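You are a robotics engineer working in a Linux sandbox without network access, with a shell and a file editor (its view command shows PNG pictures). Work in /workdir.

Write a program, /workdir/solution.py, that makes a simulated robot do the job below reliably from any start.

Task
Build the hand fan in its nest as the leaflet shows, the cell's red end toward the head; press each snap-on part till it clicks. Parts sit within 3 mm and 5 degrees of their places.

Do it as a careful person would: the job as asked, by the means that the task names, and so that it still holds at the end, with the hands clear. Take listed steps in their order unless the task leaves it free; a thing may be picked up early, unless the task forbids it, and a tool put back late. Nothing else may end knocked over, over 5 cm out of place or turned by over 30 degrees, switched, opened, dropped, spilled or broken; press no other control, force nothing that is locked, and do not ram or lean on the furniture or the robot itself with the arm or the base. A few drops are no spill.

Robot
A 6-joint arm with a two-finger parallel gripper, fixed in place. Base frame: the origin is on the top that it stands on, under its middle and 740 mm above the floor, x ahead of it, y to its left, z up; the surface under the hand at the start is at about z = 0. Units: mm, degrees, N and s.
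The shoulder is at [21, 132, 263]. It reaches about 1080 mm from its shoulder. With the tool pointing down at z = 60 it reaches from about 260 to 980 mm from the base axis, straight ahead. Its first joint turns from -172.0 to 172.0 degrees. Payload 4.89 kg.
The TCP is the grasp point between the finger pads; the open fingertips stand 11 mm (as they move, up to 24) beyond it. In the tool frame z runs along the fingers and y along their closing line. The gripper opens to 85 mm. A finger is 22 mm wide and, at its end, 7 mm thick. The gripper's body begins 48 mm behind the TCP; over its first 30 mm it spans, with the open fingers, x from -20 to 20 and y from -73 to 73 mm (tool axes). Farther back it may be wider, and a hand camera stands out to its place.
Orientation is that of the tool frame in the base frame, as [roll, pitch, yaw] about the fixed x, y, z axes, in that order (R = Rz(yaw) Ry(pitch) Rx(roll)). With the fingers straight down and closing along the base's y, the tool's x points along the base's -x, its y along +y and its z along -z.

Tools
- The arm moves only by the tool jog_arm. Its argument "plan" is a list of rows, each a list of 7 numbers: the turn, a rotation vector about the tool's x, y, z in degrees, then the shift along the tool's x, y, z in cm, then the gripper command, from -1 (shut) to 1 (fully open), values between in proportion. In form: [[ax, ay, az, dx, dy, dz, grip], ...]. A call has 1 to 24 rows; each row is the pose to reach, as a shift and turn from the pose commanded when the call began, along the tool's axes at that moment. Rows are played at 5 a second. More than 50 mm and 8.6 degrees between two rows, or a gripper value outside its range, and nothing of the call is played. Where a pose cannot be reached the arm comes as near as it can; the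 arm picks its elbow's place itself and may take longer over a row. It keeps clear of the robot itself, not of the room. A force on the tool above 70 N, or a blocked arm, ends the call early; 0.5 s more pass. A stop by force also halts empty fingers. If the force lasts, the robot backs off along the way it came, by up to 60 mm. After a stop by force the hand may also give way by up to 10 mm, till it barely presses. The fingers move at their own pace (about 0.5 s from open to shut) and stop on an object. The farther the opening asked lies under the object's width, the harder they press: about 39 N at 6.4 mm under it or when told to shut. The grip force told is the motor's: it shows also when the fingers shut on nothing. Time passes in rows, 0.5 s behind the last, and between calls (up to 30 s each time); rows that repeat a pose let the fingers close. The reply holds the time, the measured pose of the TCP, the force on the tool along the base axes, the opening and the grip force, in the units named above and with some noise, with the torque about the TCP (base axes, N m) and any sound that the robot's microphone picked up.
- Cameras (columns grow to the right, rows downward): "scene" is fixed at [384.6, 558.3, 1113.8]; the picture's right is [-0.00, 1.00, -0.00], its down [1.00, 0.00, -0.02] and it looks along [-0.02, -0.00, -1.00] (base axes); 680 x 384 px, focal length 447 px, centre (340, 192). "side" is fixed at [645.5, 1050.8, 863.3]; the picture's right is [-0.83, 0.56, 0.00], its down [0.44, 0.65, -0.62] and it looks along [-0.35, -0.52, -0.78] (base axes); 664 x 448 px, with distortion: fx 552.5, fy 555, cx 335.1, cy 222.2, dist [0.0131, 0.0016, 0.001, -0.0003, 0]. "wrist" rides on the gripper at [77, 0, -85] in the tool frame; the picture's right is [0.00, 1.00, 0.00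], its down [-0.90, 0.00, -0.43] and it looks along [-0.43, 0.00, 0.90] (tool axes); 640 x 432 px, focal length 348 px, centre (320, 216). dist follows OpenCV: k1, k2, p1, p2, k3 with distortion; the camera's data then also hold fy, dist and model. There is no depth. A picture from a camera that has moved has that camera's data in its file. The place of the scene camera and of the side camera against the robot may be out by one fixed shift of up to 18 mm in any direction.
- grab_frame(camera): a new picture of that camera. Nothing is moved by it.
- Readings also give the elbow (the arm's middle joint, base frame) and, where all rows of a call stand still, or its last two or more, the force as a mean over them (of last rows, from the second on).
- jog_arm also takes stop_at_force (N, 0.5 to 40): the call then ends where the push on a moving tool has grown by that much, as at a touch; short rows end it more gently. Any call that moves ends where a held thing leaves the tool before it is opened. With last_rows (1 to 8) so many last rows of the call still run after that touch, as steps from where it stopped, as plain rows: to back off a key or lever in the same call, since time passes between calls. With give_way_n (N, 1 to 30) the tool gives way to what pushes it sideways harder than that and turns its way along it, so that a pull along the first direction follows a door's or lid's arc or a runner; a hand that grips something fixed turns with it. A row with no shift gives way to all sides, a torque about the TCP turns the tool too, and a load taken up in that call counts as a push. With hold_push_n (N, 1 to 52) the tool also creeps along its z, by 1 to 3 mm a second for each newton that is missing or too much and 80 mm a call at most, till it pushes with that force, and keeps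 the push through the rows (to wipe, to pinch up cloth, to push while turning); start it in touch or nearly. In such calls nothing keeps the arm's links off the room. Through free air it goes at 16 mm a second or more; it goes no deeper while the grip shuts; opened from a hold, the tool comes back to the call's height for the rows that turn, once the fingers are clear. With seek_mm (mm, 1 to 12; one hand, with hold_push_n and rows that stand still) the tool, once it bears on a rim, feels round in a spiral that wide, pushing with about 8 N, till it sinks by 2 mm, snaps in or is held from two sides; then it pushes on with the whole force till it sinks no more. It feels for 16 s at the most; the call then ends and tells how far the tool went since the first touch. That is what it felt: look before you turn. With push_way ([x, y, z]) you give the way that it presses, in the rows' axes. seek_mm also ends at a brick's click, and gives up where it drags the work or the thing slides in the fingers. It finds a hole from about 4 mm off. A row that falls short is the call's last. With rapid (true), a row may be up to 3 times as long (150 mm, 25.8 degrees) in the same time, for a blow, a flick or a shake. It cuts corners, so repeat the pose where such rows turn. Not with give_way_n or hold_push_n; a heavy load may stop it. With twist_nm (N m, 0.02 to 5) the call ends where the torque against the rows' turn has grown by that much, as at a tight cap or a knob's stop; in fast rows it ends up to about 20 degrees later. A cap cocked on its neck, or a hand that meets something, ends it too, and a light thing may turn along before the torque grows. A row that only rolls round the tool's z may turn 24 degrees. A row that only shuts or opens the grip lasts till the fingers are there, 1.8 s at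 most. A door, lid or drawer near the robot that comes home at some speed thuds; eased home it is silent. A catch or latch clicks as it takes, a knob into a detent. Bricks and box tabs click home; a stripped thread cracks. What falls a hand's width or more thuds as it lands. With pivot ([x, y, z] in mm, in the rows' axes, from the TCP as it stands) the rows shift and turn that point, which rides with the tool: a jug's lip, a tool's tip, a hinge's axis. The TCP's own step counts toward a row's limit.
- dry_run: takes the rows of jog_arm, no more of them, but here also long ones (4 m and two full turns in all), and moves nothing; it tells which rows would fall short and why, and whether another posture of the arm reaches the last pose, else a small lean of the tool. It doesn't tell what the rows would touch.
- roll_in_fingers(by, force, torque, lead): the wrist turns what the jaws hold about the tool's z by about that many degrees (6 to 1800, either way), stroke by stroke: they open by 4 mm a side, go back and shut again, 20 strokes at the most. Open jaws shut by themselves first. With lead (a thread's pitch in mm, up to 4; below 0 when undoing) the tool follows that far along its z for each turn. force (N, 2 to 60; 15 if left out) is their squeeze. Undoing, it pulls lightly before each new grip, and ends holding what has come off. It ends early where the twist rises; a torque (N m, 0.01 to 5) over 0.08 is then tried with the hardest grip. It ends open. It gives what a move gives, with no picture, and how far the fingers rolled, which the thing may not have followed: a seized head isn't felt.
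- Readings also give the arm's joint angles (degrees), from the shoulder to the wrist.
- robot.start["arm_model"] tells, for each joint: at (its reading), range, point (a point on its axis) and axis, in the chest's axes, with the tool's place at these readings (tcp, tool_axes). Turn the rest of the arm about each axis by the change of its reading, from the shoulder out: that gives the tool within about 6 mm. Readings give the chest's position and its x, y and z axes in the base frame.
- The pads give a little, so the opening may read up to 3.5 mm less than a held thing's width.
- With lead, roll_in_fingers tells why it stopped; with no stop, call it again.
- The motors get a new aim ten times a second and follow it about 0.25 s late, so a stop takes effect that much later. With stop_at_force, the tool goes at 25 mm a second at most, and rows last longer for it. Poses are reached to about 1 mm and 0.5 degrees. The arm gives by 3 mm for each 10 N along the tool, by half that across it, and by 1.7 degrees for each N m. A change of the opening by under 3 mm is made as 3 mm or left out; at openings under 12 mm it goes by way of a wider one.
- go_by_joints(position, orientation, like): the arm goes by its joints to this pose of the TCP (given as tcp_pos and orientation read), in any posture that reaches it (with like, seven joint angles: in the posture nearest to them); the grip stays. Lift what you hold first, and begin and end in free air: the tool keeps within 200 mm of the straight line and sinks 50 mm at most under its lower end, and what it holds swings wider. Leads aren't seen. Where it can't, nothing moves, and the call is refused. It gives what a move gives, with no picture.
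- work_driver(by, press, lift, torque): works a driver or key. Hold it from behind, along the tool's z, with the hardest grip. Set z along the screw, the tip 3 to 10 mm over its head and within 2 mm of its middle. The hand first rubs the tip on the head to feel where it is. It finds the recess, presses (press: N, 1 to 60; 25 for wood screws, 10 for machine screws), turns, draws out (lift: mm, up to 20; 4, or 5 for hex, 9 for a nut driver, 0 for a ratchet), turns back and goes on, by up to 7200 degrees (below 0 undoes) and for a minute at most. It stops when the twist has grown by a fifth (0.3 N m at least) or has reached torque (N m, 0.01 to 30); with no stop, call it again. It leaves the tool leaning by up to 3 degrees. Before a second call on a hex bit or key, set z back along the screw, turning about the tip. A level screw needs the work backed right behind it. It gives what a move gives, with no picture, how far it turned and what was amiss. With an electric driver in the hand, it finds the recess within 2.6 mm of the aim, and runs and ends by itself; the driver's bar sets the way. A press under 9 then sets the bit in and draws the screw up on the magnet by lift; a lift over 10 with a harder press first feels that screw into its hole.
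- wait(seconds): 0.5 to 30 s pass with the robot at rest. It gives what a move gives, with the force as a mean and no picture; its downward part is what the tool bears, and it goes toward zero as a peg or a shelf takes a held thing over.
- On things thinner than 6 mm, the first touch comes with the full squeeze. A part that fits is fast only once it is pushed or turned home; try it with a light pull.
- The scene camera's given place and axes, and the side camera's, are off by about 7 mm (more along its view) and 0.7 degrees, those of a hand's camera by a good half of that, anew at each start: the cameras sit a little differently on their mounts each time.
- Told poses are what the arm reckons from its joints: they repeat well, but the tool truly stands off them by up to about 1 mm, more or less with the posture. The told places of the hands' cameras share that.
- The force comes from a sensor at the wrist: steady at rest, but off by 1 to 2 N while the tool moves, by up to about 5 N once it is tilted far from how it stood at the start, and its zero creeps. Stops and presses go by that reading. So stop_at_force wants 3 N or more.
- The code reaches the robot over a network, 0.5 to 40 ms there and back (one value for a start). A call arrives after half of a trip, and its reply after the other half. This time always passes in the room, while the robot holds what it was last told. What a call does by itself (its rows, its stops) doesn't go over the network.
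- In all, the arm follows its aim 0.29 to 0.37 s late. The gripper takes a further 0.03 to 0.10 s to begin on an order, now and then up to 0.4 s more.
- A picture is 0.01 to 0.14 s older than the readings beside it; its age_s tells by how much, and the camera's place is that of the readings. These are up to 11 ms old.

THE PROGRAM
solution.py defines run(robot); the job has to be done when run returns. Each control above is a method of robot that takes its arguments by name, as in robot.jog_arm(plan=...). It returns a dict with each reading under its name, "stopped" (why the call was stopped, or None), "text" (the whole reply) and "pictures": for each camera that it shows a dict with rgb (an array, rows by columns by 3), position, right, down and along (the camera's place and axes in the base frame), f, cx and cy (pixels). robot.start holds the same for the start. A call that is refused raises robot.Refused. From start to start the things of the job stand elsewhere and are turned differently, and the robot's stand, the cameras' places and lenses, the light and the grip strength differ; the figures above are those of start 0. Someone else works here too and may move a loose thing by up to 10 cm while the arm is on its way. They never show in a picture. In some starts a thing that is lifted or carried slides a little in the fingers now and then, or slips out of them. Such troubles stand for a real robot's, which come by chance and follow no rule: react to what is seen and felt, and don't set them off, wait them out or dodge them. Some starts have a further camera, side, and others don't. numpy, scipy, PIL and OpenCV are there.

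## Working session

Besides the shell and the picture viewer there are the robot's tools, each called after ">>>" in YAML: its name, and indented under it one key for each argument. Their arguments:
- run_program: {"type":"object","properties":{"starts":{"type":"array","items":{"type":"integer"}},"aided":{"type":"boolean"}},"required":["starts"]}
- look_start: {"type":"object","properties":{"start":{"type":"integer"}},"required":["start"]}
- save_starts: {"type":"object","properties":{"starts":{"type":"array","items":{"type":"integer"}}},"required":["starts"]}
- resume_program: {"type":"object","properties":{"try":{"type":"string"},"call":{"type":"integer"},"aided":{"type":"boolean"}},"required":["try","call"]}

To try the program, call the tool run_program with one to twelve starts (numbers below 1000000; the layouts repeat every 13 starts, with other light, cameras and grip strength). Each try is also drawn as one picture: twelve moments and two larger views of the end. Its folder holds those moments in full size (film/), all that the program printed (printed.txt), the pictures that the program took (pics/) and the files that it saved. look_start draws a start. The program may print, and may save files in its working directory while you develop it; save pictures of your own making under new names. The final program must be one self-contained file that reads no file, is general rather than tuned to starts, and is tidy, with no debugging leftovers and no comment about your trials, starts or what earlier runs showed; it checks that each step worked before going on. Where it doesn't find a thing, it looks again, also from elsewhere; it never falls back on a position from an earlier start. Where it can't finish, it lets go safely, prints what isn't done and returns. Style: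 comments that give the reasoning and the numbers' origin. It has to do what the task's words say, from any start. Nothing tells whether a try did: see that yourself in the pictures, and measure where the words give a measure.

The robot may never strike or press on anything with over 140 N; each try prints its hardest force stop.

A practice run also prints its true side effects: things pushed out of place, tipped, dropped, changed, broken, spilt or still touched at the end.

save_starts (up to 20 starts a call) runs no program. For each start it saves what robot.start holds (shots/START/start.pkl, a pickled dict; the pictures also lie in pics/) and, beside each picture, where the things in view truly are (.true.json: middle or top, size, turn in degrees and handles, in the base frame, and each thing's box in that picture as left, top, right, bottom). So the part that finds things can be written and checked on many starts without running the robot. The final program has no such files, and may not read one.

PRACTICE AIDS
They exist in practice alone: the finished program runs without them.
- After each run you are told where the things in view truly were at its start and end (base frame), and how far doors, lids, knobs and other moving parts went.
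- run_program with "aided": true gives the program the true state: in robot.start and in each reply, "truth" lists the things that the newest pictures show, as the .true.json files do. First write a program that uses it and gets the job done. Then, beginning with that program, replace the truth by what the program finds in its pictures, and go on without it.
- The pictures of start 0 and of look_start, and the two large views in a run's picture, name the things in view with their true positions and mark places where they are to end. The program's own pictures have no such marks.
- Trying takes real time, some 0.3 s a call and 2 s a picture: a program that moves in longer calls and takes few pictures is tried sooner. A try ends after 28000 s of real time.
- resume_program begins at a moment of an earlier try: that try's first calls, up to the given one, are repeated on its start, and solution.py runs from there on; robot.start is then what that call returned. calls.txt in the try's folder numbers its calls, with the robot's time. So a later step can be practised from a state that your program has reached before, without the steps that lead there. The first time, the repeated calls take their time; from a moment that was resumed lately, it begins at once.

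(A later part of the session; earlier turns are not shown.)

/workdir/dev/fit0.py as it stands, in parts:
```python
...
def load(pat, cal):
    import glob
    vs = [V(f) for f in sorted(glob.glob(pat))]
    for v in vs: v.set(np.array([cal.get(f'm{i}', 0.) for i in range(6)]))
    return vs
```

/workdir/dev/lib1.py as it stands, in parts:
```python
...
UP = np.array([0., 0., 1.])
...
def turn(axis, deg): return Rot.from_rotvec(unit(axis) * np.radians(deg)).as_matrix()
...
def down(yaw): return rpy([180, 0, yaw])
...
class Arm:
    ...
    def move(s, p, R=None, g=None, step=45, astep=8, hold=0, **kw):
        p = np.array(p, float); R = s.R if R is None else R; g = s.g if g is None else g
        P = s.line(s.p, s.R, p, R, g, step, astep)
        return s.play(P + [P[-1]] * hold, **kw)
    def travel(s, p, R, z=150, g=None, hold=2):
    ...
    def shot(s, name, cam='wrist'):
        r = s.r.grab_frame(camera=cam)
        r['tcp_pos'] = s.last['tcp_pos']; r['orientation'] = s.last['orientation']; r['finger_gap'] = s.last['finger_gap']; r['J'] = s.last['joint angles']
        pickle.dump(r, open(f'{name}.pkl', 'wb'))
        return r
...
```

```bash
cd /workdir; cat dev/lib1.py; cat dev/view.py
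```

```text
import numpy as np, cv2, pickle, json, time
from scipy.spatial.transform import Rotation as Rot

UP = np.array([0., 0., 1.])
def unit(v):
    v = np.asarray(v, float); return v / np.linalg.norm(v)
def rpy(o): return Rot.from_euler('xyz', o, degrees=True).as_matrix()
def turn(axis, deg): return Rot.from_rotvec(unit(axis) * np.radians(deg)).as_matrix()
def heading(deg): return np.array([np.cos(np.radians(deg)), np.sin(np.radians(deg)), 0.])
def wrap(a): return (a + 180) % 360 - 180
def down(yaw): return rpy([180, 0, yaw])
def angle(A, B): return np.degrees(Rot.from_matrix(A.T @ B).magnitude())
CAM_T = np.array([77., 0, -85])
CAM_R = np.array([[0, 1, 0], [-0.9028, 0, -0.43], [-0.43, 0, 0.9028]]).T

class Kin:
    def __init__(s, start):
        m = start['arm_model']; keep = [0, 1, 3, 4, 5, 6]
        s.at = np.array(m['at'])[keep]; s.lim = np.array(m['range'])[keep]
        chest = np.array(start['chest position'], float)
        s.pts = np.array(m['point'])[keep] + chest; s.ax = np.array(m['axis'])[keep]
        s.tcp = np.array(m['tcp']) + chest; s.R0 = np.array(m['tool_axes']).T
    def fk(s, q):
        R = np.eye(3); t = np.zeros(3); P = []; A = []
        for i in range(6):
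            P.append(R @ s.pts[i] + t); A.append(R @ s.ax[i])
            Ri = turn(s.ax[i], q[i] - s.at[i])
            t = t + R @ (s.pts[i] - Ri @ s.pts[i]); R = R @ Ri
        return R @ s.tcp + t, R @ s.R0, np.array(P), np.array(A)
    def ik(s, p, R):
        w = p - 242.1 * R[:, 2] - s.pts[0]
        r = np.hypot(w[0], w[1])
        if r < 160: return None
        j1 = np.degrees(np.arctan2(w[1], w[0]) - np.arcsin(134.0 / r))
        e, n = heading(j1), heading(j1 + 90)
        a5 = np.cross(n, R[:, 2])
        if np.linalg.norm(a5) < 0.2: return None
        a5 = unit(a5)
        v = w + 100 * a5; x, z = v @ e, v[2]; d = np.hypot(x, z)
        c = (d * d - 425 ** 2 - 392 ** 2) / (2 * 425 * 392)
        if abs(c) > 1: return None
        j3 = np.degrees(np.arccos(c))
        j2 = np.degrees(np.arctan2(x, z) - np.arctan2(392 * np.sin(np.radians(j3)), 425 + 392 * c))
        j4 = j2 + j3 + np.degrees(np.arctan2(-a5[2], -a5 @ e))
        j5 = np.degrees(np.arccos(R[:, 2] @ n))
        j6 = np.degrees(np.arctan2(np.cross(a5, R[:, 0]) @ R[:, 2], a5 @ R[:, 0]))
        return np.array([j1, j2, j3, j4, j5, j6])
    def ok(s, q, m=3):
        return q is not None and np.all(q > s.lim[:, 0] + m) and np.all(q < s.lim[:, 1] - m)

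class Arm:
    def __init__(s, robot):
        s.r = robot; s.last = robot.start; s.k = Kin(robot.start)
        s.sync(); s.g = s.last['finger_gap'] / 42.5 - 1; s.g = min(1, s.g)
    def sync(s):
        s.p = np.array(s.last['tcp_pos'], float); s.R = rpy(s.last['orientation'])
    @property
    def mp(s): return np.array(s.last['tcp_pos'], float)
    @property
    def mR(s): return rpy(s.last['orientation'])
    def rows(s, poses, **kw):
        plan = []
        for p, R, g in poses:
            rv = Rot.from_matrix(s.R.T @ R).as_rotvec(degrees=True)
            d = s.R.T @ (np.asarray(p) - s.p) / 10
            plan.append([*map(float, rv), *map(float, d), float(g)])
        s.last = s.r.jog_arm(plan=plan, **kw)
        if s.last['stopped']:
            print('STOPPED', s.last['stopped']); s.sync()
        else:
            s.p, s.R = np.array(poses[-1][0], float), poses[-1][1]
            if np.linalg.norm(s.p - s.last['tcp_pos']) > 20 or angle(s.R, s.mR) > 4:
                print('SHORT', s.p, s.last['text']); s.sync()
        s.g = poses[-1][2]
        return s.last
    def play(s, P, **kw):
        i = 0
        while i < len(P):
            n = 1
            while n < 24 and i + n < len(P) and angle(s.R, P[i + n][1]) < 170: n += 1
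            r = s.rows(P[i:i + n], **kw); i += n
            if r['stopped']: break
        return r
    def line(s, p0, R0, p, R, g, step=45, astep=8):
        rv = Rot.from_matrix(R0.T @ R).as_rotvec()
        n = int(max(1, np.ceil(np.linalg.norm(p - p0) / step), np.ceil(np.degrees(np.linalg.norm(rv)) / astep)))
        return [(p0 + (p - p0) * k / n, R0 @ Rot.from_rotvec(rv * k / n).as_matrix(), g) for k in range(1, n + 1)]
    def move(s, p, R=None, g=None, step=45, astep=8, hold=0, **kw):
        p = np.array(p, float); R = s.R if R is None else R; g = s.g if g is None else g
        P = s.line(s.p, s.R, p, R, g, step, astep)
        return s.play(P + [P[-1]] * hold, **kw)
    def travel(s, p, R, z=150, g=None, hold=2):
        p = np.array(p, float); g = s.g if g is None else g
        a = np.array([*s.p[:2], max(z, s.p[2])]); b = np.array([*p[:2], max(z, p[2])])
        qa, qb = s.k.ik(a, s.R), s.k.ik(b, R)
        P = s.line(s.p, s.R, a, s.R, g) if a[2] > s.p[2] + 1 else []
        o = s.k.pts[0] * [1, 1, 0]
        def cyl(x): x = x - o; return np.array([np.hypot(x[0], x[1]), np.degrees(np.arctan2(x[1], x[0])), x[2]])
        ca, cb = cyl(a), cyl(b)
        for n in range(1, 200):
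            Q = []
            for k in range(1, n + 1):
                c = ca + (cb - ca) * k / n
                Q.append((o + c[0] * heading(c[1]) + c[2] * UP, s.k.fk(qa + (qb - qa) * k / n)[1] if k < n else R, g))
            Z = [(a, s.R, g)] + Q
            if all(np.linalg.norm(u[0] - v[0]) < 46 and angle(u[1], v[1]) < 8.2 for u, v in zip(Z, Z[1:])): break
        P += [(x, Rot.from_matrix(y).as_matrix(), g) for x, y, g in Q]
        if b[2] > p[2] + 0.01: P += s.line(b, R, p, R, g)
        return s.play(P + [P[-1]] * hold)
    def shot(s, name, cam='wrist'):
        r = s.r.grab_frame(camera=cam)
        r['tcp_pos'] = s.last['tcp_pos']; r['orientation'] = s.last['orientation']; r['finger_gap'] = s.last['finger_gap']; r['J'] = s.last['joint angles']
        pickle.dump(r, open(f'{name}.pkl', 'wb'))
        return r
    def say(s, tag=''):
        l = s.last
        print(tag, 't', l['time'], 'cmd', s.p.round(1), 'pos', l['tcp_pos'], l['orientation'], 'F', l['wrist_force'], 'T', l['ft_torque'], 'gap', l['finger_gap'], l['grip_force'], {k: v for k, v in l.items() if 'sound' in k or 'hear' in k})
import sys,pickle,cv2,numpy as np
def load(f,cam='wrist'):
    return pickle.load(open(f,'rb'))['pictures'][cam]
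def montage(files,out,cols=2,scale=1.0,rot=False):
    ims=[]
    for f in files:
        im=cv2.imread(f) if f.endswith('png') else load(f)['rgb'][:,:,::-1]
        if rot: im=im[::-1,::-1]
        im=cv2.resize(np.ascontiguousarray(im),None,fx=scale,fy=scale,interpolation=cv2.INTER_CUBIC)
        cv2.putText(im,f.split('/')[-1],(5,15),0,0.5,(0,255,255),1)
        ims.append(im)
    while len(ims)%cols: ims.append(np.zeros_like(ims[0]))
    cv2.imwrite(out,np.vstack([np.hstack(ims[i:i+cols]) for i in range(0,len(ims),cols)]))
if __name__=='__main__':
    montage(sys.argv[5:],sys.argv[1],int(sys.argv[2]),float(sys.argv[3]),sys.argv[4]=='r')
def proj(c,P):
    d=np.atleast_2d(P)-c['position']
    z=d@c['along']
    return np.stack([c['cx']+c['f']*(d@c['right'])/z,c['cy']+c['f']*(d@c['down'])/z],-1)
def crops(files,P,half,scale,out,cols=4,gamma=1.0):
    ims=[]
    for f in files:
        c=load(f); u=proj(c,np.array(P,float))[0]
        im=cv2.getRectSubPix(np.ascontiguousarray(c['rgb'][:,:,::-1]),(2*half,2*half),(float(round(u[0]))-.5,float(round(u[1]))-.5))
        im=cv2.resize(im,None,fx=scale,fy=scale,interpolation=cv2.INTER_CUBIC)
        im=(255*(im/255.)**gamma).astype(np.uint8)
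        cv2.putText(im,f.split('/')[-1][:-4],(5,15),0,0.5,(0,255,255),1); ims.append(im)
    while len(ims)%cols: ims.append(np.zeros_like(ims[0]))
    cv2.imwrite(out,np.vstack([np.hstack(ims[i:i+cols]) for i in range(0,len(ims),cols)]))
```

```bash
cd /workdir; cat dev/fit0.py; cat dev/models0.py
```

```text
import numpy as np, cv2, pickle
from scipy.spatial.transform import Rotation as Rot
from scipy.optimize import least_squares
from scipy.ndimage import map_coordinates
from lib1 import *
class V:
    def __init__(s, f):
        r = pickle.load(open(f, 'rb')); c = r['pictures']['wrist']; s.r = r; s.name = f.split('/')[-1][:-4]
        s.rgb = c['rgb'].astype(np.float32); s.p0 = np.array(c['position'], float)
        s.R0 = Rot.from_matrix(np.array([c['right'], c['down'], c['along']]).T).as_matrix()
        s.f, s.c = c['f'], np.array([c['cx'], c['cy']]) - .5
        s.set(np.zeros(6))
    def set(s, m):
        s.p = s.p0 + s.R0 @ m[:3]; s.R = s.R0 @ Rot.from_rotvec(np.radians(m[3:6])).as_matrix()
        s.fs = 1 + (m[6] if len(m) > 6 else 0); s.k1 = m[7] if len(m) > 7 else 0
    def proj(s, P):
        d = (np.atleast_2d(P) - s.p) @ s.R; x = d[:, :2] / d[:, 2:]
        return s.c + s.f * s.fs * x * (1 + s.k1 * (x * x).sum(1, keepdims=True))
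    def ray(s, u):
        x = (np.array(u, float) - s.c) / s.f / s.fs
        return s.R @ unit([*x, 1])
    def onz(s, u, z):
        d = s.ray(u); return s.p + d * (z - s.p[2]) / d[2]
def tri(obs):
    A = np.zeros((3, 3)); b = np.zeros(3)
    for v, u in obs:
        d = v.ray(u); M = np.eye(3) - np.outer(d, d); A += M; b += M @ v.p
    return np.linalg.solve(A, b)
def rectify(v, o, R, xr, yr, s):
    """picture of the plane z=0 of frame (o,R); x right, y up"""
    X, Y = np.meshgrid(np.arange(xr[0], xr[1], 1 / s), np.arange(yr[1], yr[0], -1 / s))
    P = o + X.reshape(-1, 1) * R[:, 0] + Y.reshape(-1, 1) * R[:, 1]
    u = v.proj(P).reshape(*X.shape, 2).astype(np.float32)
    return cv2.remap(v.rgb, u[..., 0], u[..., 1], cv2.INTER_CUBIC).clip(0, 255).astype(np.uint8)
def grid(im, xr, yr, s, step=10):
    im = np.ascontiguousarray(im)
    for x in range(int(np.ceil(xr[0] / step)) * step, int(xr[1]) + 1, step):
        u = int(round((x - xr[0]) * s)); cv2.line(im, (u, 0), (u, 8), (255, 255, 0)); cv2.putText(im, str(x), (u - 8, 20), 0, 0.35, (255, 255, 0))
        for y in range(int(np.ceil(yr[0] / step)) * step, int(yr[1]) + 1, step):
            cv2.circle(im, (u, int(round((yr[1] - y) * s))), 1, (255, 0, 0), -1)
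    for y in range(int(np.ceil(yr[0] / step)) * step, int(yr[1]) + 1, step):
        u = int(round((yr[1] - y) * s)); cv2.putText(im, str(y), (2, u + 4), 0, 0.35, (255, 255, 0))
    return im
def save(f, im): cv2.imwrite(f, np.ascontiguousarray(im[:, :, ::-1]))
def seg(a, b, n=12, trim=0.08):
    a, b = np.array(a, float), np.array(b, float); t = np.linspace(trim, 1 - trim, n)[:, None]
    return a + (b - a) * t, np.tile(unit(b - a), (n, 1))
def circ(c, r, n=48, a0=0, a1=360):
    t = np.radians(a0 + (a1 - a0) * (np.arange(n) + .5) / n); e = np.stack([np.cos(t), np.sin(t), 0 * t], 1)
    return np.array(c) + r * e, np.stack([-np.sin(t), np.cos(t), 0 * t], 1)
def find_edges(v, P, T, pol, reach, thr=6):
    """pol +1: brighter on the left of the tangent (seen from above = inside of a ccw outline); 0 any colour edge"""
    u = v.proj(P); t = v.proj(P + 0.1 * T) - u; t /= np.linalg.norm(t, axis=1, keepdims=True) + 1e-9
    n = np.stack([-t[:, 1], t[:, 0]], 1)   # outward for ccw
    k = np.arange(-reach - 1.5, reach + 1.51, 0.5)
    S = u[:, None, None] + k[None, :, None, None] * n[:, None, None] + np.array([-1.2, 0, 1.2])[None, None, :, None] * t[:, None, None]
    S = S.astype(np.float32).reshape(len(u), -1, 2)
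    I = cv2.remap(v.rgb, S[..., 0], S[..., 1], cv2.INTER_LINEAR, borderMode=cv2.BORDER_REPLICATE).reshape(len(u), len(k), 3, 3).mean(2)
    G = I[:, :-4] + I[:, 1:-3] * .7 - I[:, 4:] - .7 * I[:, 3:-1]; kk = k[2:-2]
    sc = np.where(pol[:, None] == 0, np.linalg.norm(G, axis=2) / 1.73, G.mean(2) * pol[:, None]) / 1.7
    w = sc * (1 - 0.5 * (kk / (reach + .5)) ** 2); w[:, 0] = w[:, -1] = -1e9
    pk = np.zeros_like(w, bool); pk[:, 1:-1] = (sc[:, 1:-1] >= sc[:, :-2]) & (sc[:, 1:-1] >= sc[:, 2:]); w = np.where(pk, w, -1e9)
    j = w.argmax(1).clip(1, len(kk) - 2); i = np.arange(len(u)); a, b, c = sc[i, j - 1], sc[i, j], sc[i, j + 1]
    off = kk[j] + 0.5 * (0.5 * (a - c) / np.minimum(a - 2 * b + c, -1e-6)).clip(-1, 1)
    H, W = v.rgb.shape[:2]
    ok = (w[i, j] > thr) & (u[:, 0] > 4) & (u[:, 0] < W - 5) & (u[:, 1] > 4) & (u[:, 1] < H - 5)
    if not getattr(v, "tool", 0): ok &= ~((u[:, 1] > 262) & (np.abs(u[:, 0] - 320) > 105))
    return u + off[:, None] * n, n, ok
def pose(x): return np.array(x[:3]), turn(UP, x[3]) @ Rot.from_rotvec(np.radians([x[4], x[5], 0])).as_matrix()
def fit(views, model, par, free, reaches=(8, 4, 2, 1.5), verbose=True, thr=6):
    """par: dict; keys x y z yaw rx ry, m0..m7 (mount), bloom and shape; model(par, eye)-> list of (P,T,pol,visible)"""
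    par = dict(par)
    def world(par, v):
        v.set(np.array([par.get(f'm{i}', 0.) for i in range(8)]))
        o, R = pose([par.get(k, 0.) for k in ('x', 'y', 'z', 'yaw', 'rx', 'ry')])
        E = model(par, (v.p - o) @ R)
        P = np.vstack([e[0] for e in E]) @ R.T + o; T = np.vstack([e[1] for e in E]) @ R.T
        pol = np.concatenate([np.full(len(e[0]), e[2]) for e in E]); vis = np.concatenate([np.broadcast_to(e[3] if len(e) > 3 else True, len(e[0])) for e in E])
        return P, T, pol, vis, np.concatenate([np.full(len(e[0]), i) for i, e in enumerate(E)])
    for reach in reaches:
        M = []
        for v in views:
            P, T, pol, vis, ids = world(par, v); q, n, ok = find_edges(v, P, T, pol, reach, thr); M.append((q, n, ok & vis, pol, ids, vis))
        x0 = np.array([par.get(k, 0.) for k in free], float)
        def res(x):
            p = {**par, **dict(zip(free, x))}
            return np.concatenate([(x - x0) * 0.05] + [(((v.proj(world(p, v)[0]) - q) * n).sum(1) + p.get('bloom', 0) * pol)[ok] for v, (q, n, ok, pol, _, _) in zip(views, M)])
        s = least_squares(res, [par.get(k, 0.) for k in free], loss='cauchy', f_scale=max(0.3, reach / 6), max_nfev=25, diff_step=None)
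        par.update(zip(free, s.x))
    r = res(s.x)
    if verbose:
        J = s.jac; sd = np.sqrt(np.abs(np.diag(np.linalg.pinv(J.T @ J)))) * 0.4
        print(' '.join(f'{k}={par[k]:.3f}({e:.2f})' for k, e in zip(free, sd)), '| n', len(r), 'mad', np.median(np.abs(r)).round(3))
    for v, m in zip(views, M): v.P = world(par, v)[0]; v.M = m
    return par
def overlay(views, out, half=None, scale=2, cols=3, gamma=1.0):
    ims = []
    for v in views:
        u = v.proj(v.P); q, n, ok, pol, ids, vis = v.M
        if half:
            c = np.round((u[vis].max(0) + u[vis].min(0)) / 2); o = c - half
            im = cv2.getRectSubPix(v.rgb, (2 * half, 2 * half), tuple(map(float, c - .5)))
        else: o = np.zeros(2); im = v.rgb
        im = cv2.resize((255 * (im / 255) ** gamma).astype(np.uint8), None, fx=scale, fy=scale, interpolation=cv2.INTER_CUBIC)
        for a, good, vv, qq, nn in zip(u, ok, vis, q, n):
            if not vv: continue
            col = (255, 0, 255) if good and abs((a - qq) @ nn) < 0.8 else (255, 160, 0)
            cv2.circle(im, tuple(np.round(((a - o + .5) * scale - .5) * 8).astype(int)), 9, col, -1, cv2.LINE_AA, 3)
        cv2.putText(im, v.name, (5, 15), 0, 0.5, (255, 255, 0)); ims.append(im)
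    while len(ims) % cols: ims.append(np.zeros_like(ims[0]))
    save(out, np.vstack([np.hstack(ims[i:i + cols]) for i in range(0, len(ims), cols)]))
def facing(P, T, eye):
    N = np.stack([T[:, 1], -T[:, 0]], 1); d = eye - P
    return (N * d[:, :2]).sum(1) / np.linalg.norm(d, axis=1)
def outline(pts, z, step=4, trim=0.1):
    E = []
    for a, b in zip(pts, pts[1:] + pts[:1]):
        n = step if isinstance(step, int) and step < 0 else None
        E.append(seg([*a, z], [*b, z], 10, trim))
    return np.vstack([e[0] for e in E]), np.vstack([e[1] for e in E])
def rect(x0, x1, y0, y1): return [(x0, y0), (x1, y0), (x1, y1), (x0, y1)]
def nest_model(p, eye):
    E = []
    c = rect(p['x0'], p['x1'], -p['w'], p['w'])
    for a, b in zip(c, c[1:] + c[:1]):
        P, T = seg([*a, p['h']], [*b, p['h']], 30, 0.04); E.append((P, T, 1, facing(P, T, eye) < 0.0))
    P, T = circ([0, 0, p['hr']], p['ro'], 60); far = P[:, 0] > -p['ro'] * 0.8
    E.append((P, T, -1, (facing(P, T, eye) < -0.03) & far & ((eye[0] > -60) | (P[:, 0] < 25)) & (np.linalg.norm(eye[:2]) < 0.9 * eye[2])))
    P, T = circ([0, 0, p['h']], p['ro'], 60); E.append((P, T, -1, (facing(P, T, eye) > 0.03) & far))
    P, T = circ([0, 0, p['hi']], p['ri'], 60); E.append((P, T, 1, facing(P, T, eye) < 0.0))
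    P, T = circ([0, 0, p['hr']], p['rt'], 60); E.append((P, T, 1, facing(P, T, eye) > 0.55))
    c = rect(p['b0'], p['b1'], -p['bw'], p['bw'])
    for i, (a, b) in enumerate(zip(c, c[1:] + c[:1])):
        if i == 1: continue
        P, T = seg([*a, p['hb']], [*b, p['hb']], 8, 0.15); E.append((P, T, -1, facing(P, T, eye) < -0.02))
        P, T = seg([*a, p['h']], [*b, p['h']], 8, 0.15); E.append((P, T, -1, facing(P, T, eye) > 0.02))
    return E

def mount(p): return {k: v for k, v in p.items() if k[0] == 'm' and k[1:].isdigit()}
def load(pat, cal):
    import glob
    vs = [V(f) for f in sorted(glob.glob(pat))]
    for v in vs: v.set(np.array([cal.get(f'm{i}', 0.) for i in range(6)]))
    return vs
from fit0 import *
def shell_model(p,eye):
    E=[]
    P,T=circ([0,0,42],p['ro'],72); E.append((P,T,1,(P[:,0]>-38)))
    P,T=circ([0,0,42],p['ri'],72); E.append((P,T,-1,True))
    for a,b in (([p['xt'],-p['w']],[-60,-p['w']]),([-60,p['w']],[p['xt'],p['w']]),([p['xt'],p['w']],[p['xt'],7]),([p['xt'],-7],[p['xt'],-p['w']])):
        P,T=seg([*a,p['zh']],[*b,p['zh']],16,0.05); E.append((P,T,1,eye[0]<10))
    if 'zc' in p:
        top=np.linalg.norm(eye[:2])<0.5*eye[2]
        P,T=circ([0,0,p['zc']],p['rc'],36); E.append((P,T,1,top))
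        P,T=circ([0,0,p['zc']],p['rci'],36); E.append((P,T,-1,top))
    return E
def cyl_model(p,eye):
    """round part: top face r1 at z1; body r0 from z0 to z2"""
    E=[]
    P,T=circ([0,0,p['z1']],p['r1'],40); f=facing(P,T,eye); E.append((P,T,1,(f>0)|(p.get('all',1)>0)))
    if 'r0' in p:
        P,T=circ([0,0,p['z0']],p['r0'],40); E.append((P,T,0,facing(P,T,eye)>0.1))
    return E
def finger_model(p,eye):
    E=[]; g=p['g']/2; t=p['tip']
    for s in (1,-1):
        def S(a,b,n,pol):
            a=np.array(a)*[1,s,1]; b=np.array(b)*[1,s,1]
            E.append((*seg(a,b,n,0.02),pol*s,True))
        S([p['fx'],g+p['yi'],t-34],[p['fx'],g+p['yi'],t-3],14,-1)
        S([p['fx'],g+p['yo'],t-34],[p['fx'],g+p['yo'],t-16],8,1)
        S([p['fx'],g+2.5,t-p['L']],[p['fx'],g+6,t-p['L']],4,1)
        S([p['fx'],g+2.5,t],[p['fx'],g+6,t],4,0)
        S([-p['bx'],g+p['yp'],t-32],[-p['bx'],g+p['yp'],t-3],14,-1)
        S([-8,g+p['yp'],t],[8,g+p['yp'],t],8,1)
    return E
```

View /workdir/start0/pics/000_scene.png

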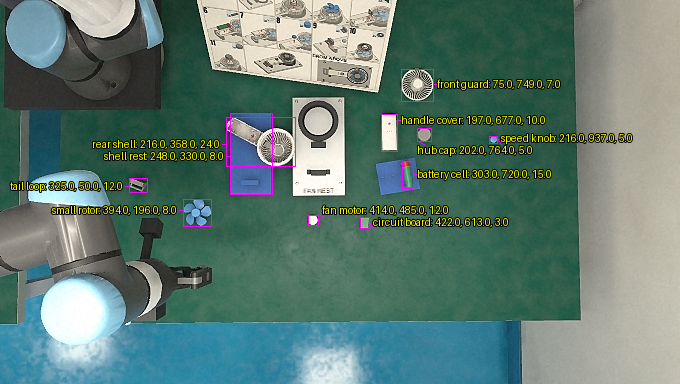

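```bash
cd /workdir; ls shots/0 shots/0/pics; cat shots/0/pics/*scene*.true.json | head -c 3500; echo; cat dev/e4.py
```

```text
shots/0:
pics
start.pkl

shots/0/pics:
000_scene.json
000_scene.png
000_scene.true.json
000_side.json
000_side.png
000_side.true.json
000_wrist.json
000_wrist.png
000_wrist.true.json
{"time_s": 0.0, "things": [{"name": "rear shell", "centre": [216.0, 358.0, 24.0], "size": [89.0, 184.0, 42.0], "yaw": -29.0, "tilt": 6, "foot_top_z": [-7.0, 55.0], "box": [226, 117, 295, 166]}, {"name": "circuit board", "centre": [422.0, 613.0, 3.0], "size": [26.0, 6.0, 20.0], "yaw": 177.0, "tilt": 95, "foot_top_z": [-1.0, 7.0], "box": [360, 217, 369, 228]}, {"name": "fan motor", "centre": [414.0, 485.0, 12.0], "size": [24.0, 24.0, 24.0], "yaw": 98.0, "tilt": 0, "foot_top_z": [0.0, 24.0], "box": [308, 215, 318, 225]}, {"name": "small rotor", "centre": [394.0, 196.0, 8.0], "size": [68.0, 66.0, 16.0], "yaw": 158.0, "tilt": 0, "foot_top_z": [0.0, 16.0], "box": [183, 199, 211, 226]}, {"name": "battery cell", "centre": [303.0, 720.0, 15.0], "size": [18.0, 65.0, 18.0], "yaw": 99.0, "tilt": 9, "foot_top_z": [5.0, 26.0], "box": [402, 161, 413, 188]}, {"name": "handle cover", "centre": [197.0, 677.0, 10.0], "size": [36.0, 88.0, 20.0], "yaw": 91.0, "tilt": 0, "foot_top_z": [0.0, 20.0], "box": [381, 114, 397, 151]}, {"name": "speed knob", "centre": [216.0, 937.0, 5.0], "size": [16.0, 16.0, 10.0], "yaw": 101.0, "tilt": 0, "foot_top_z": [0.0, 10.0], "box": [489, 136, 497, 143]}, {"name": "tail loop", "centre": [325.0, 50.0, 12.0], "size": [34.0, 23.0, 24.0], "yaw": 68.0, "tilt": 0, "foot_top_z": [0.0, 25.0], "box": [129, 178, 147, 192]}, {"name": "front guard", "centre": [75.0, 749.0, 7.0], "size": [80.0, 80.0, 13.0], "yaw": 120.0, "tilt": 0, "foot_top_z": [0.0, 13.0], "box":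 [401, 69, 433, 101]}, {"name": "hub cap", "centre": [202.0, 764.0, 5.0], "size": [32.0, 32.0, 11.0], "yaw": 63.0, "tilt": 0, "foot_top_z": [0.0, 11.0], "box": [417, 128, 431, 141]}, {"name": "shell rest", "centre": [248.0, 330.0, 8.0], "size": [104.0, 202.0, 16.0], "yaw": 90.0, "tilt": 0, "foot_top_z": [0.0, 17.0], "box": [230, 113, 272, 194]}]}
def run(robot):
    a = Arm(robot)
    s12 = robot.start['tcp_pos'][0] > 500
    if s12:
        c = np.array([570., -215, 10]); k = 0
        ys = [y for y in range(0, 360, 45) if a.k.ok(a.k.ik(c + [0, 0, 150], down(y)), 10)]
        ys.sort(key=lambda y: a.k.ik(c + [0, 0, 50], down(y))[5])
        for y in ys:
            for lean, d in ((0, 260), (-25, 230), (22, 240)):
                R = turn(heading(y + 90), lean) @ down(y)
                p = c - R @ CAM_R @ unit([0, -0.12, 1]) * d - R @ CAM_T
                cam = p + R @ CAM_T; W = p - 242 * R[:, 2]
                if max((x - c) @ heading(45) - 0.7 * x[2] for x in (cam, p, W)) > 40: continue
                if a.k.ok(a.k.ik(p, R)):
                    a.travel(p, R, z=150); a.shot(f'nest_{k}'); k += 1
        a.travel([430, -230, 40], down(180))
        for g in (85, 60, 40, 24, 12, 0):
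            a.move([430, -230, 32], g=g / 42.5 - 1, hold=4); a.shot(f'fing_{g}')
            r = a.move([430, -230, 5], step=3, stop_at_force=3); a.say(f'touch {g}')
            if g == 85: print(r['text'])
            r = robot.wait(seconds=0.6); a.last = r; a.say('   wait')
        a.move([430, -230, 60], hold=2); a.say()
        for d in (0.2, 0.4, 0.6, 0.8, 1.0, 0.8, 0.6, 0.4, 0.2, 0):
            a.move([430 + d, -230 + d, 60 + d], hold=0); a.say()
    else:
        c = np.array([398., 308, 0]); yaw0 = -49
        ys = [yaw0 + d for d in (0, 90, 180, 270)]
        ys.sort(key=lambda y: -a.k.ik(c + [0, 0, 50], down(y))[5])
        for y in ys:
            tag = int(round(y - yaw0)); zt = 46
            for R, p, n in ((down(y), c - heading(y) * 45 + UP * zt, 'a'), (turn(heading(y + 90), 28) @ down(y), c + heading(y) * 5 + UP * zt, 'b')):
                if a.k.ok(a.k.ik(p, R), 1):
                    a.travel(p, R, z=zt + 40); a.shot(f'tail_{tag}_{n}')
```

```bash
cd /workdir; python3 - <<'E'
import json,glob
for s in range(13):
    T={}
    for f in sorted(glob.glob(f'shots/{s}/pics/*.true.json')):
        for t in json.load(open(f))['things']: T[t['name']]=t
    print(s, ' | '.join(f"{n.split()[-1]} {t['centre'][0]:.0f},{t['centre'][1]:.0f},{t['centre'][2]:.0f} y{t['yaw']:.0f} t{t['tilt']}" for n,t in sorted(T.items())))
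E
tail -30 runs/005_start12/printed.txt; python3 -c "
import pickle
print(pickle.load(open('/workdir/dev/cal12.pkl','rb')));print(pickle.load(open('/workdir/dev/shell12.pkl','rb')))"
```

```text
0 cell 303,720,15 y99 t9 | board 422,613,3 y177 t95 | motor 414,485,12 y98 t0 | guard 75,749,7 y120 t0 | cover 197,677,10 y91 t0 | cap 202,764,5 y63 t0 | shell 216,358,24 y-29 t6 | rest 248,330,8 y90 t0 | rotor 394,196,8 y158 t0 | knob 216,937,5 y101 t0 | loop 325,50,12 y68 t0
1 cell 653,-418,15 y-57 t9 | board 777,-448,3 y113 t95 | motor 352,98,12 y-170 t0 | guard 425,-411,6 y59 t0 | cover 681,-296,10 y-121 t0 | cap 747,-210,5 y-102 t0 | shell 405,-42,23 y-69 t7 | rest 404,-108,8 y-15 t0 | rotor 198,54,8 y135 t0 | knob 839,-423,5 y-144 t0 | loop 380,-298,12 y-138 t0
2 cell 280,683,15 y90 t9 | holder 280,660,7 y90 t0 | board 348,723,3 y-71 t95 | motor 475,202,12 y19 t0 | guard 40,772,7 y-161 t0 | leaflet -62,453,133 y84 t0 | cover 176,667,10 y-77 t0 | cap 186,802,5 y7 t0 | shell 318,385,23 y-162 t3 | rest 199,330,8 y90 t0 | rotor 243,206,8 y116 t0 | knob 93,616,5 y-37 t0 | loop 125,187,12 y-83 t0
3 cell 171,-677,15 y-104 t9 | board 172,-837,3 y-90 t95 | motor 323,-218,12 y59 t0 | guard 372,-800,6 y98 t0 | leaflet 560,-440,133 y-84 t0 | cover 332,-647,10 y74 t0 | cap 273,-831,5 y-145 t0 | shell 249,-405,26 y-40 t2 | rest 301,-330,8 y-90 t0 | rotor 274,-110,8 y131 t0 | knob 434,-714,5 y-39 t0 | loop 190,-144,12 y-155 t0
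4 cell 344,734,15 y97 t9 | board 230,768,3 y88 t95 | motor 420,623,12 y-30 t0 | guard 147,858,7 y176 t0 | cover 131,698,10 y98 t0 | cap 479,600,5 y44 t0 | shell 178,393,24 y85 t5 | rest 245,396,8 y96 t0 | rotor 167,267,8 y84 t0 | knob 396,843,5 y-32 t0 | loop 398,308,12 y-49 t0
5 cell 286,760,15 y97 t9 | board 143,862,3 y144 t95 | motor 361,529,12 y-139 t0 | guard 97,708,7 y-23 t0 | leaflet -98,471,133 y92 t0 | cover 237,916,10 y9 t0 | cap 416,703,5 y179 t0 | shell 112,382,24 y89 t3 | rest 201,351,8 y93 t0 | rotor 386,437,8 y120 t0 | knob 203,707,5 y-162 t0 | loop 238,183,12 y-83 t0
6 cell 389,730,15 y55 t9 | holder 376,711,7 y55 t0 | board 418,398,3 y79 t95 | motor 113,437,12 y-13 t0 | guard 211,826,6 y-21 t0 | cover 154,691,10 y67 t0 | cap 514,880,5 y-56 t0 | shell 379,543,22 y-60 t1 | rest 249,380,8 y90 t0 | rotor 437,321,8 y3 t0 | knob 235,682,5 y-47 t0 | loop 315,144,12 y-17 t0
7 cell 223,790,15 y93 t9 | holder 224,767,7 y93 t0 | board 67,780,3 y-6 t95 | motor 292,452,12 y-39 t0 | guard 67,689,7 y68 t0 | leaflet -134,481,133 y87 t0 | cover 351,826,10 y-95 t0 | cap 279,596,5 y-54 t0 | shell 333,343,20 y-95 t2 | rest 149,380,8 y90 t0 | rotor 220,119,8 y-60 t0 | knob 405,773,5 y122 t0 | loop 128,267,12 y-25 t0
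8 cell 344,-248,15 y60 t9 | holder 333,-267,7 y60 t0 | board 426,-524,3 y165 t95 | motor 292,-893,12 y-67 t0 | guard 395,-84,6 y171 t0 | cover 488,-227,10 y-165 t0 | cap 168,-314,5 y129 t0 | shell 172,-620,23 y163 t7 | rotor 452,-609,8 y-73 t0 | knob 227,-319,5 y-8 t0 | loop 236,-809,12 y121 t0
9 cell 291,-286,15 y177 t9 | board 483,-133,3 y-119 t95 | motor 873,-167,12 y-1 t0 | guard 389,-413,7 y175 t0 | cover 311,-201,10 y-78 t0 | cap 390,14,5 y21 t0 | shell 621,-167,27 y42 t7 | rotor 964,-357,8 y-58 t0 | knob 398,-339,5 y-147 t0 | loop 799,-206,12 y56 t0
10 cell 718,-108,15 y-6 t9 | board 776,-136,3 y116 t95 | motor 336,-273,12 y51 t0 | guard 674,-292,6 y-83 t0 | cover 686,54,10 y123 t0 | cap 866,-123,5 y-49 t0 | shell 429,-58,28 y-26 t4 | rest 380,-49,8 y0 t0 | rotor 215,66,8 y111 t0 | knob 703,-12,5 y36 t0 | loop 296,-131,12 y-95 t0
11 cell 325,-191,15 y172 t9 | holder 347,-194,7 y172 t0 | motor 797,-166,12 y121 t0 | guard 301,-361,7 y-124 t0 | leaflet 565,-561,133 y-175 t0 | cover 245,-220,10 y1 t0 | cap 173,-328,5 y143 t0 | shell 586,-128,22 y-10 t1 | rest 669,-300,8 y-180 t0 | rotor 797,-242,8 y7 t0 | knob 412,-390,5 y144 t0 | loop 752,-110,12 y149 t0
12 cell 657,-352,15 y-32 t9 | board 753,-229,3 y160 t95 | motor 405,45,12 y123 t0 | guard 787,-516,6 y-164 t0 | leaflet 796,-23,133 y-47 t0 | cover 573,-470,10 y-18 t0 | cap 497,-528,5 y-147 t0 | shell 378,-368,18 y-74 t5 | rest 446,-91,8 y-45 t0 | rotor 254,110,8 y128 t0 | knob 878,-423,5 y-33 t0 | loop 207,-65,12 y-151 t0
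{'x': np.float64(622.6077462869483), 'y': np.float64(-153.99310326014077), 'z': 0, 'yaw': np.float64(44.82969389685801), 'x0': np.float64(-185.18257307434442), 'x1': np.float64(59.73799688306515), 'w': np.float64(64.72174341176216), 'h': np.float64(12.273980856099204), 'hr': np.float64(22.242782672063836), 'ro': np.float64(50.04744850498078), 'ri': np.float64(35.090344334927174), 'hi': np.float64(12.687701612245817), 'rt': np.float64(39.48894843845836), 'b0': np.float64(3255015084821955.0), 'b1': np.float64(-4761940907220902.0), 'bw': np.float64(9.397304978828947e+22), 'hb': np.float64(2441496189232620.5), 'm0': np.float64(-0.06486100150873966), 'm1': np.float64(-1.4764748235220342), 'm2': np.float64(0.15577669647208467), 'm3': np.float64(0.003248377215989328), 'm4': np.float64(0.0848303736921874), 'm5': np.float64(-0.3706263254689117), 'rx': np.float64(0.10514574805481586), 'ry': np.float64(-0.2023156228275281), 'bloom': np.float64(0.09677169704226472)}
{'x': np.float64(425.70840625944754), 'y': np.float64(-352.86715340835764), 'z': np.float64(2.617834336468495), 'yaw': np.float64(15.938694487492718), 'rx': np.float64(0.10829103662017546), 'ry': np.float64(-5.036270535761675), 'zr': 42, 'ro': np.float64(45.454313340837956), 'xt': np.float64(-135.3711321540037), 'w': np.float64(18.19445942910038), 'zh': np.float64(25.037843158505716), 'm0': np.float64(-0.06486100150873966), 'm1': np.float64(-1.4764748235220342), 'm2': np.float64(0.15577669647208467), 'm3': np.float64(0.003248377215989328), 'm4': np.float64(0.0848303736921874), 'm5': np.float64(-0.3706263254689117), 'ri': np.float64(41.08165393745226), 'zc': np.float64(8.534065505505255), 'rc': np.float64(15.43368735554161), 'rci': np.float64(12.128811449490641)}
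```

View /workdir/shots/12/pics/000_scene.png

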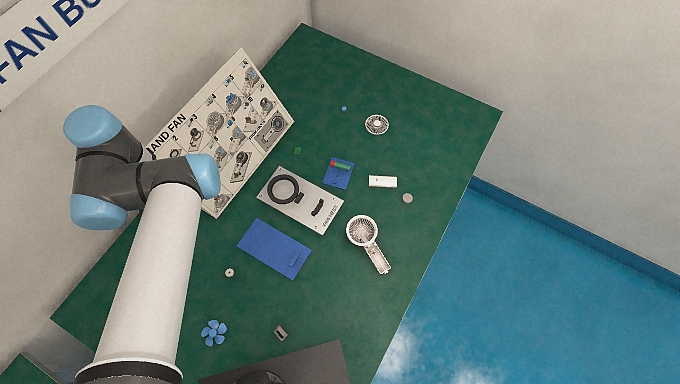

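```bash
cd /workdir; cat > dev/x0.py <<'E'
def tip(gap): return 11.2 + 0.96 * (np.sqrt(57.15 ** 2 - (gap / 2 - 4.9) ** 2) - 43.05)
def G(gap): return float(np.clip(gap / 42.5 - 1, -1, 1))
NEST = np.array([622.6, -154.0, 12.2]); NY = 44.83; NR = turn(UP, NY)
def say(a, tag, full=False):
    l = a.last; d = (np.array(l['tcp_pos']) - NEST) @ NR
    print(f"{tag:14s} t{l['time']:.1f} cmd", ((a.p - NEST) @ NR).round(1), 'pos', d.round(1), 'F', (np.array(l['wrist_force']) @ NR).round(1), 'T', (np.array(l['ft_torque']) @ NR).round(2), 'gap', l['finger_gap'], l['grip_force'],
          {k: v for k, v in l.items() if k not in ('time', 'tcp_pos', 'orientation', 'wrist_force', 'ft_torque', 'finger_gap', 'grip_force', 'joint angles', 'elbow', 'chest position', 'chest axes', 'text', 'pictures', 'truth') and v is not None and not k.startswith('joints allow')})
    if full: print(l['text'])
def truth(a, name):
    r = a.r.grab_frame(camera='scene')
    for t in r['truth']['things'] if isinstance(r['truth'], dict) else r['truth']:
        if name in t['name']:
            print('truth', t['name'], t['centre'], 'in nest', ((np.array(t['centre']) - NEST) @ NR).round(1), 'yaw', t['yaw'], t['tilt']); return t
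def pick(a, p, R, open_gap, w, z=130):
    a.travel(p - R[:, 2] * 35, R, z=z, g=G(open_gap), hold=1)
    a.move(p, R, step=12, hold=1); say(a, 'at grasp')
    a.move(p, R, g=G(w - 8), hold=3); say(a, 'closed')
    a.move(p + UP * 40, R, step=15); say(a, 'lifted')
E
cat > dev/x1.py <<'E'
def run(robot):
    a = Arm(robot)
    So = np.array([425.7, -352.87, 2.62]); SR = turn(UP, 15.94) @ Rot.from_rotvec(np.radians([0.1, -5.04, 0])).as_matrix()
    gp = np.array([-85, 0, 13 + tip(36)]); gR = down(0)
    pick(a, So + SR @ gp, SR @ gR, 60, 36)
    a.shot('shell_held')
    p = NEST + NR @ gp; R = NR @ gR
    a.travel(p + UP * 20, R, z=110); a.shot('shell_over'); say(a, 'over')
    a.move(p + UP * 4, R, step=8); say(a, 'near')
    a.move(p - UP * 5, R, step=1, stop_at_force=5); say(a, 'touch', True)
    a.last = robot.wait(seconds=0.5); say(a, 'wait'); a.shot('shell_down')
    a.move(a.p, g=G(55), hold=2); say(a, 'open')
    a.move(a.p + UP * 60, hold=1); a.shot('shell_in_0')
    truth(a, 'shell')
    t = truth(a, 'motor')
    # motor
    gz = 8.5 + tip(24)
    pick(a, np.array([405, 45, gz]), down(180), 45, 24)
    a.shot('motor_held')
    R = NR @ down(180); p = NEST + UP * (gz + 2)
    a.travel(p + UP * 15, R, z=130); a.shot('motor_over'); say(a, 'over')
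    a.move(p - UP * 5, R, step=1, stop_at_force=5); say(a, 'touch', True)
    a.last = robot.wait(seconds=0.5); say(a, 'wait'); a.shot('motor_touch')
    for k in range(10):
        a.move(a.p - UP * 1.5, R); say(a, f'push {k}')
        if a.last['wrist_force'][2] > 40: break
    a.shot('motor_pushed')
    a.move(a.p + UP * 6, R); say(a, 'back')
    a.move(a.p, g=G(35), hold=2); say(a, 'open')
    a.move(a.p + UP * 50, hold=1); a.shot('motor_in')
    truth(a, 'motor')
E
cat dev/lib1.py dev/x0.py dev/x1.py > solution.py
```

```text
(no output)
```

>>> run_program:
  starts: [12]
  aided: true

```text
start 12: the program ran to its end; ended at 49 s after 42 calls; force stops 0; side effects: none; picture: runs/007_start12/film.png
truly, at the start (base frame, mm): rear shell middle [378.0, -368.0, 18.0], turned -74.0 degrees; circuit board middle [753.0, -229.0, 3.0], turned 160.0 degrees; fan motor middle [405.0, 45.0, 12.0], turned 123.0 degrees; small rotor middle [254.0, 110.0, 8.0], turned 128.0 degrees; battery cell middle [657.0, -352.0, 15.0], turned -32.0 degrees; handle cover middle [573.0, -470.0, 10.0], turned -18.0 degrees; speed knob middle [878.0, -423.0, 5.0], turned -33.0 degrees; tail loop middle [207.0, -65.0, 12.0], turned -151.0 degrees; front guard middle [787.0, -516.0, 6.0], turned -164.0 degrees; hub cap middle [497.0, -528.0, 5.0], turned -147.0 degrees; hand fan leaflet middle [796.0, -23.0, 133.0], turned -47.0 degrees; shell rest middle [446.0, -91.0, 8.0], turned -45.0 degrees
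truly, at the end (base frame, mm): rear shell middle [589.0, -189.0, 33.0], turned -45.0 degrees; circuit board middle [753.0, -229.0, 3.0], turned 160.0 degrees; fan motor middle [623.0, -155.0, 30.0], turned 168.0 degrees; small rotor middle [254.0, 110.0, 8.0], turned 128.0 degrees; battery cell middle [657.0, -352.0, 15.0], turned -32.0 degrees; handle cover middle [573.0, -470.0, 10.0], turned -18.0 degrees; speed knob middle [878.0, -423.0, 5.0], turned -33.0 degrees; tail loop middle [207.0, -65.0, 12.0], turned -151.0 degrees; front guard middle [787.0, -516.0, 6.0], turned -164.0 degrees; hub cap middle [497.0, -528.0, 5.0], turned -147.0 degrees; cell holder middle [638.0, -340.0, 7.0], turned -32.0 degrees; hand fan leaflet middle [796.0, -23.0, 133.0], turned -47.0 degrees; shell rest middle [446.0, -91.0, 8.0], turned -45.0 degrees
 commanded pose now lies on the row's line, as far along as the tool got", 'stopped in row 11': "the force on the tool changed by as much as was asked; the commanded pose now lies on the row's line, as far along as the tool got"}
time: 35.1
tcp_pos: [622.3, -154.3, 54.3]
orientation: [-179.9, -0.2, -134.9]
wrist_force: [-0.4, -0.9, 1.6]
ft_torque: [0.07, -0.04, 0.02]
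finger_gap: 23.5
grip_force: 46.5
joint angles: [-28.6, 34.2, 0.0, 110.1, 144.3, 90.2, -73.6]
elbow: [272.9, -108.0, 615.1]
joints allow a turn about the tool's z of: [240.0, -100.0]
chest position: [0.0, -0.1, 263.1]
chest axes: [[1.0, 0.0, 0.0], [0.0, 1.0, 0.0], [0.0, 0.0, 1.0]]
stopped in row 11: the force on the tool changed by as much as was asked; the commanded pose now lies on the row's line, as far along as the tool got
wait           t36.2 cmd [-0.4 -0.  42.1] pos [-0.1  0.2 42.5] F [-2.9 -1.9  2. ] T [ 0.08 -0.02  0.01] gap 23.5 46.8 {'mean force': [-0.7, -2.28, 1.94]}
push 0         t37.0 cmd [-0.4 -0.  40.6] pos [-0.1  0.1 42.4] F [-2.8 -0.1  6. ] T [ 0.12 -0.08  0.01] gap 23.5 46.5 {}
push 1         t37.9 cmd [-0.4 -0.  39.1] pos [-0.4 -0.  42.1] F [-4.8  0.3  8.5] T [0.07 0.   0.03] gap 23.5 46.8 {}
push 2         t38.8 cmd [-0.4 -0.  37.6] pos [-0.4 -0.  42.1] F [-5.6  0.8 11.2] T [ 0.09 -0.04  0.02] gap 23.5 46.3 {}
push 3         t39.6 cmd [-0.4 -0.  36.1] pos [-0.7 -0.1 41.8] F [-6.9  1.5 15.5] T [ 0.15 -0.06  0.04] gap 23.5 47.0 {}
push 4         t40.4 cmd [-0.4 -0.  34.6] pos [-1.3 -0.4 41. ] F [-7.9  2.  17.3] T [ 0.13 -0.01  0.05] gap 23.5 46.7 {}
push 5         t41.3 cmd [-0.4 -0.  33.1] pos [-1.5 -0.4 40.9] F [-9.3  2.1 20.9] T [ 0.23 -0.01  0.06] gap 23.5 46.6 {}
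push 6         t42.1 cmd [-0.4 -0.  31.6] pos [-1.1 -0.4 37.5] F [-7.9  1.1 14.7] T [0.04 0.16 0.04] gap 23.5 47.3 {}
push 7         t43.0 cmd [-0.4 -0.  30.1] pos [-1.2 -0.5 37.5] F [-8.6  2.2 18.6] T [0.08 0.18 0.05] gap 23.5 46.6 {}
push 8         t43.9 cmd [-0.4 -0.  28.6] pos [-1.2 -0.6 37.4] F [-9.   3.4 23.1] T [0.12 0.21 0.07] gap 23.5 46.7 {}
push 9         t44.7 cmd [-0.4 -0.  27.1] pos [-1.2 -0.6 37.3] F [-9.4  4.6 26. ] T [0.13 0.18 0.05] gap 23.5 47.3 {}
back           t45.6 cmd [-0.4 -0.  33.1] pos [-1.1 -0.4 37.5] F [-5.8 -2.  10.8] T [-0.05  0.15 -0.01] gap 23.5 46.7 {}
open           t47.9 cmd [-0.4 -0.  33.1] pos [-1.1 -0.2 37.7] F [-0.6  0.3  1.2] T [-0.04 -0.08  0.01] gap 35.3 0.0 {'mean force': [-0.55, -0.4, 1.27]}
truth fan motor [623.0, -155.0, 30.0] in nest [-0.4 -1.  17.8] yaw 168.0 0
```

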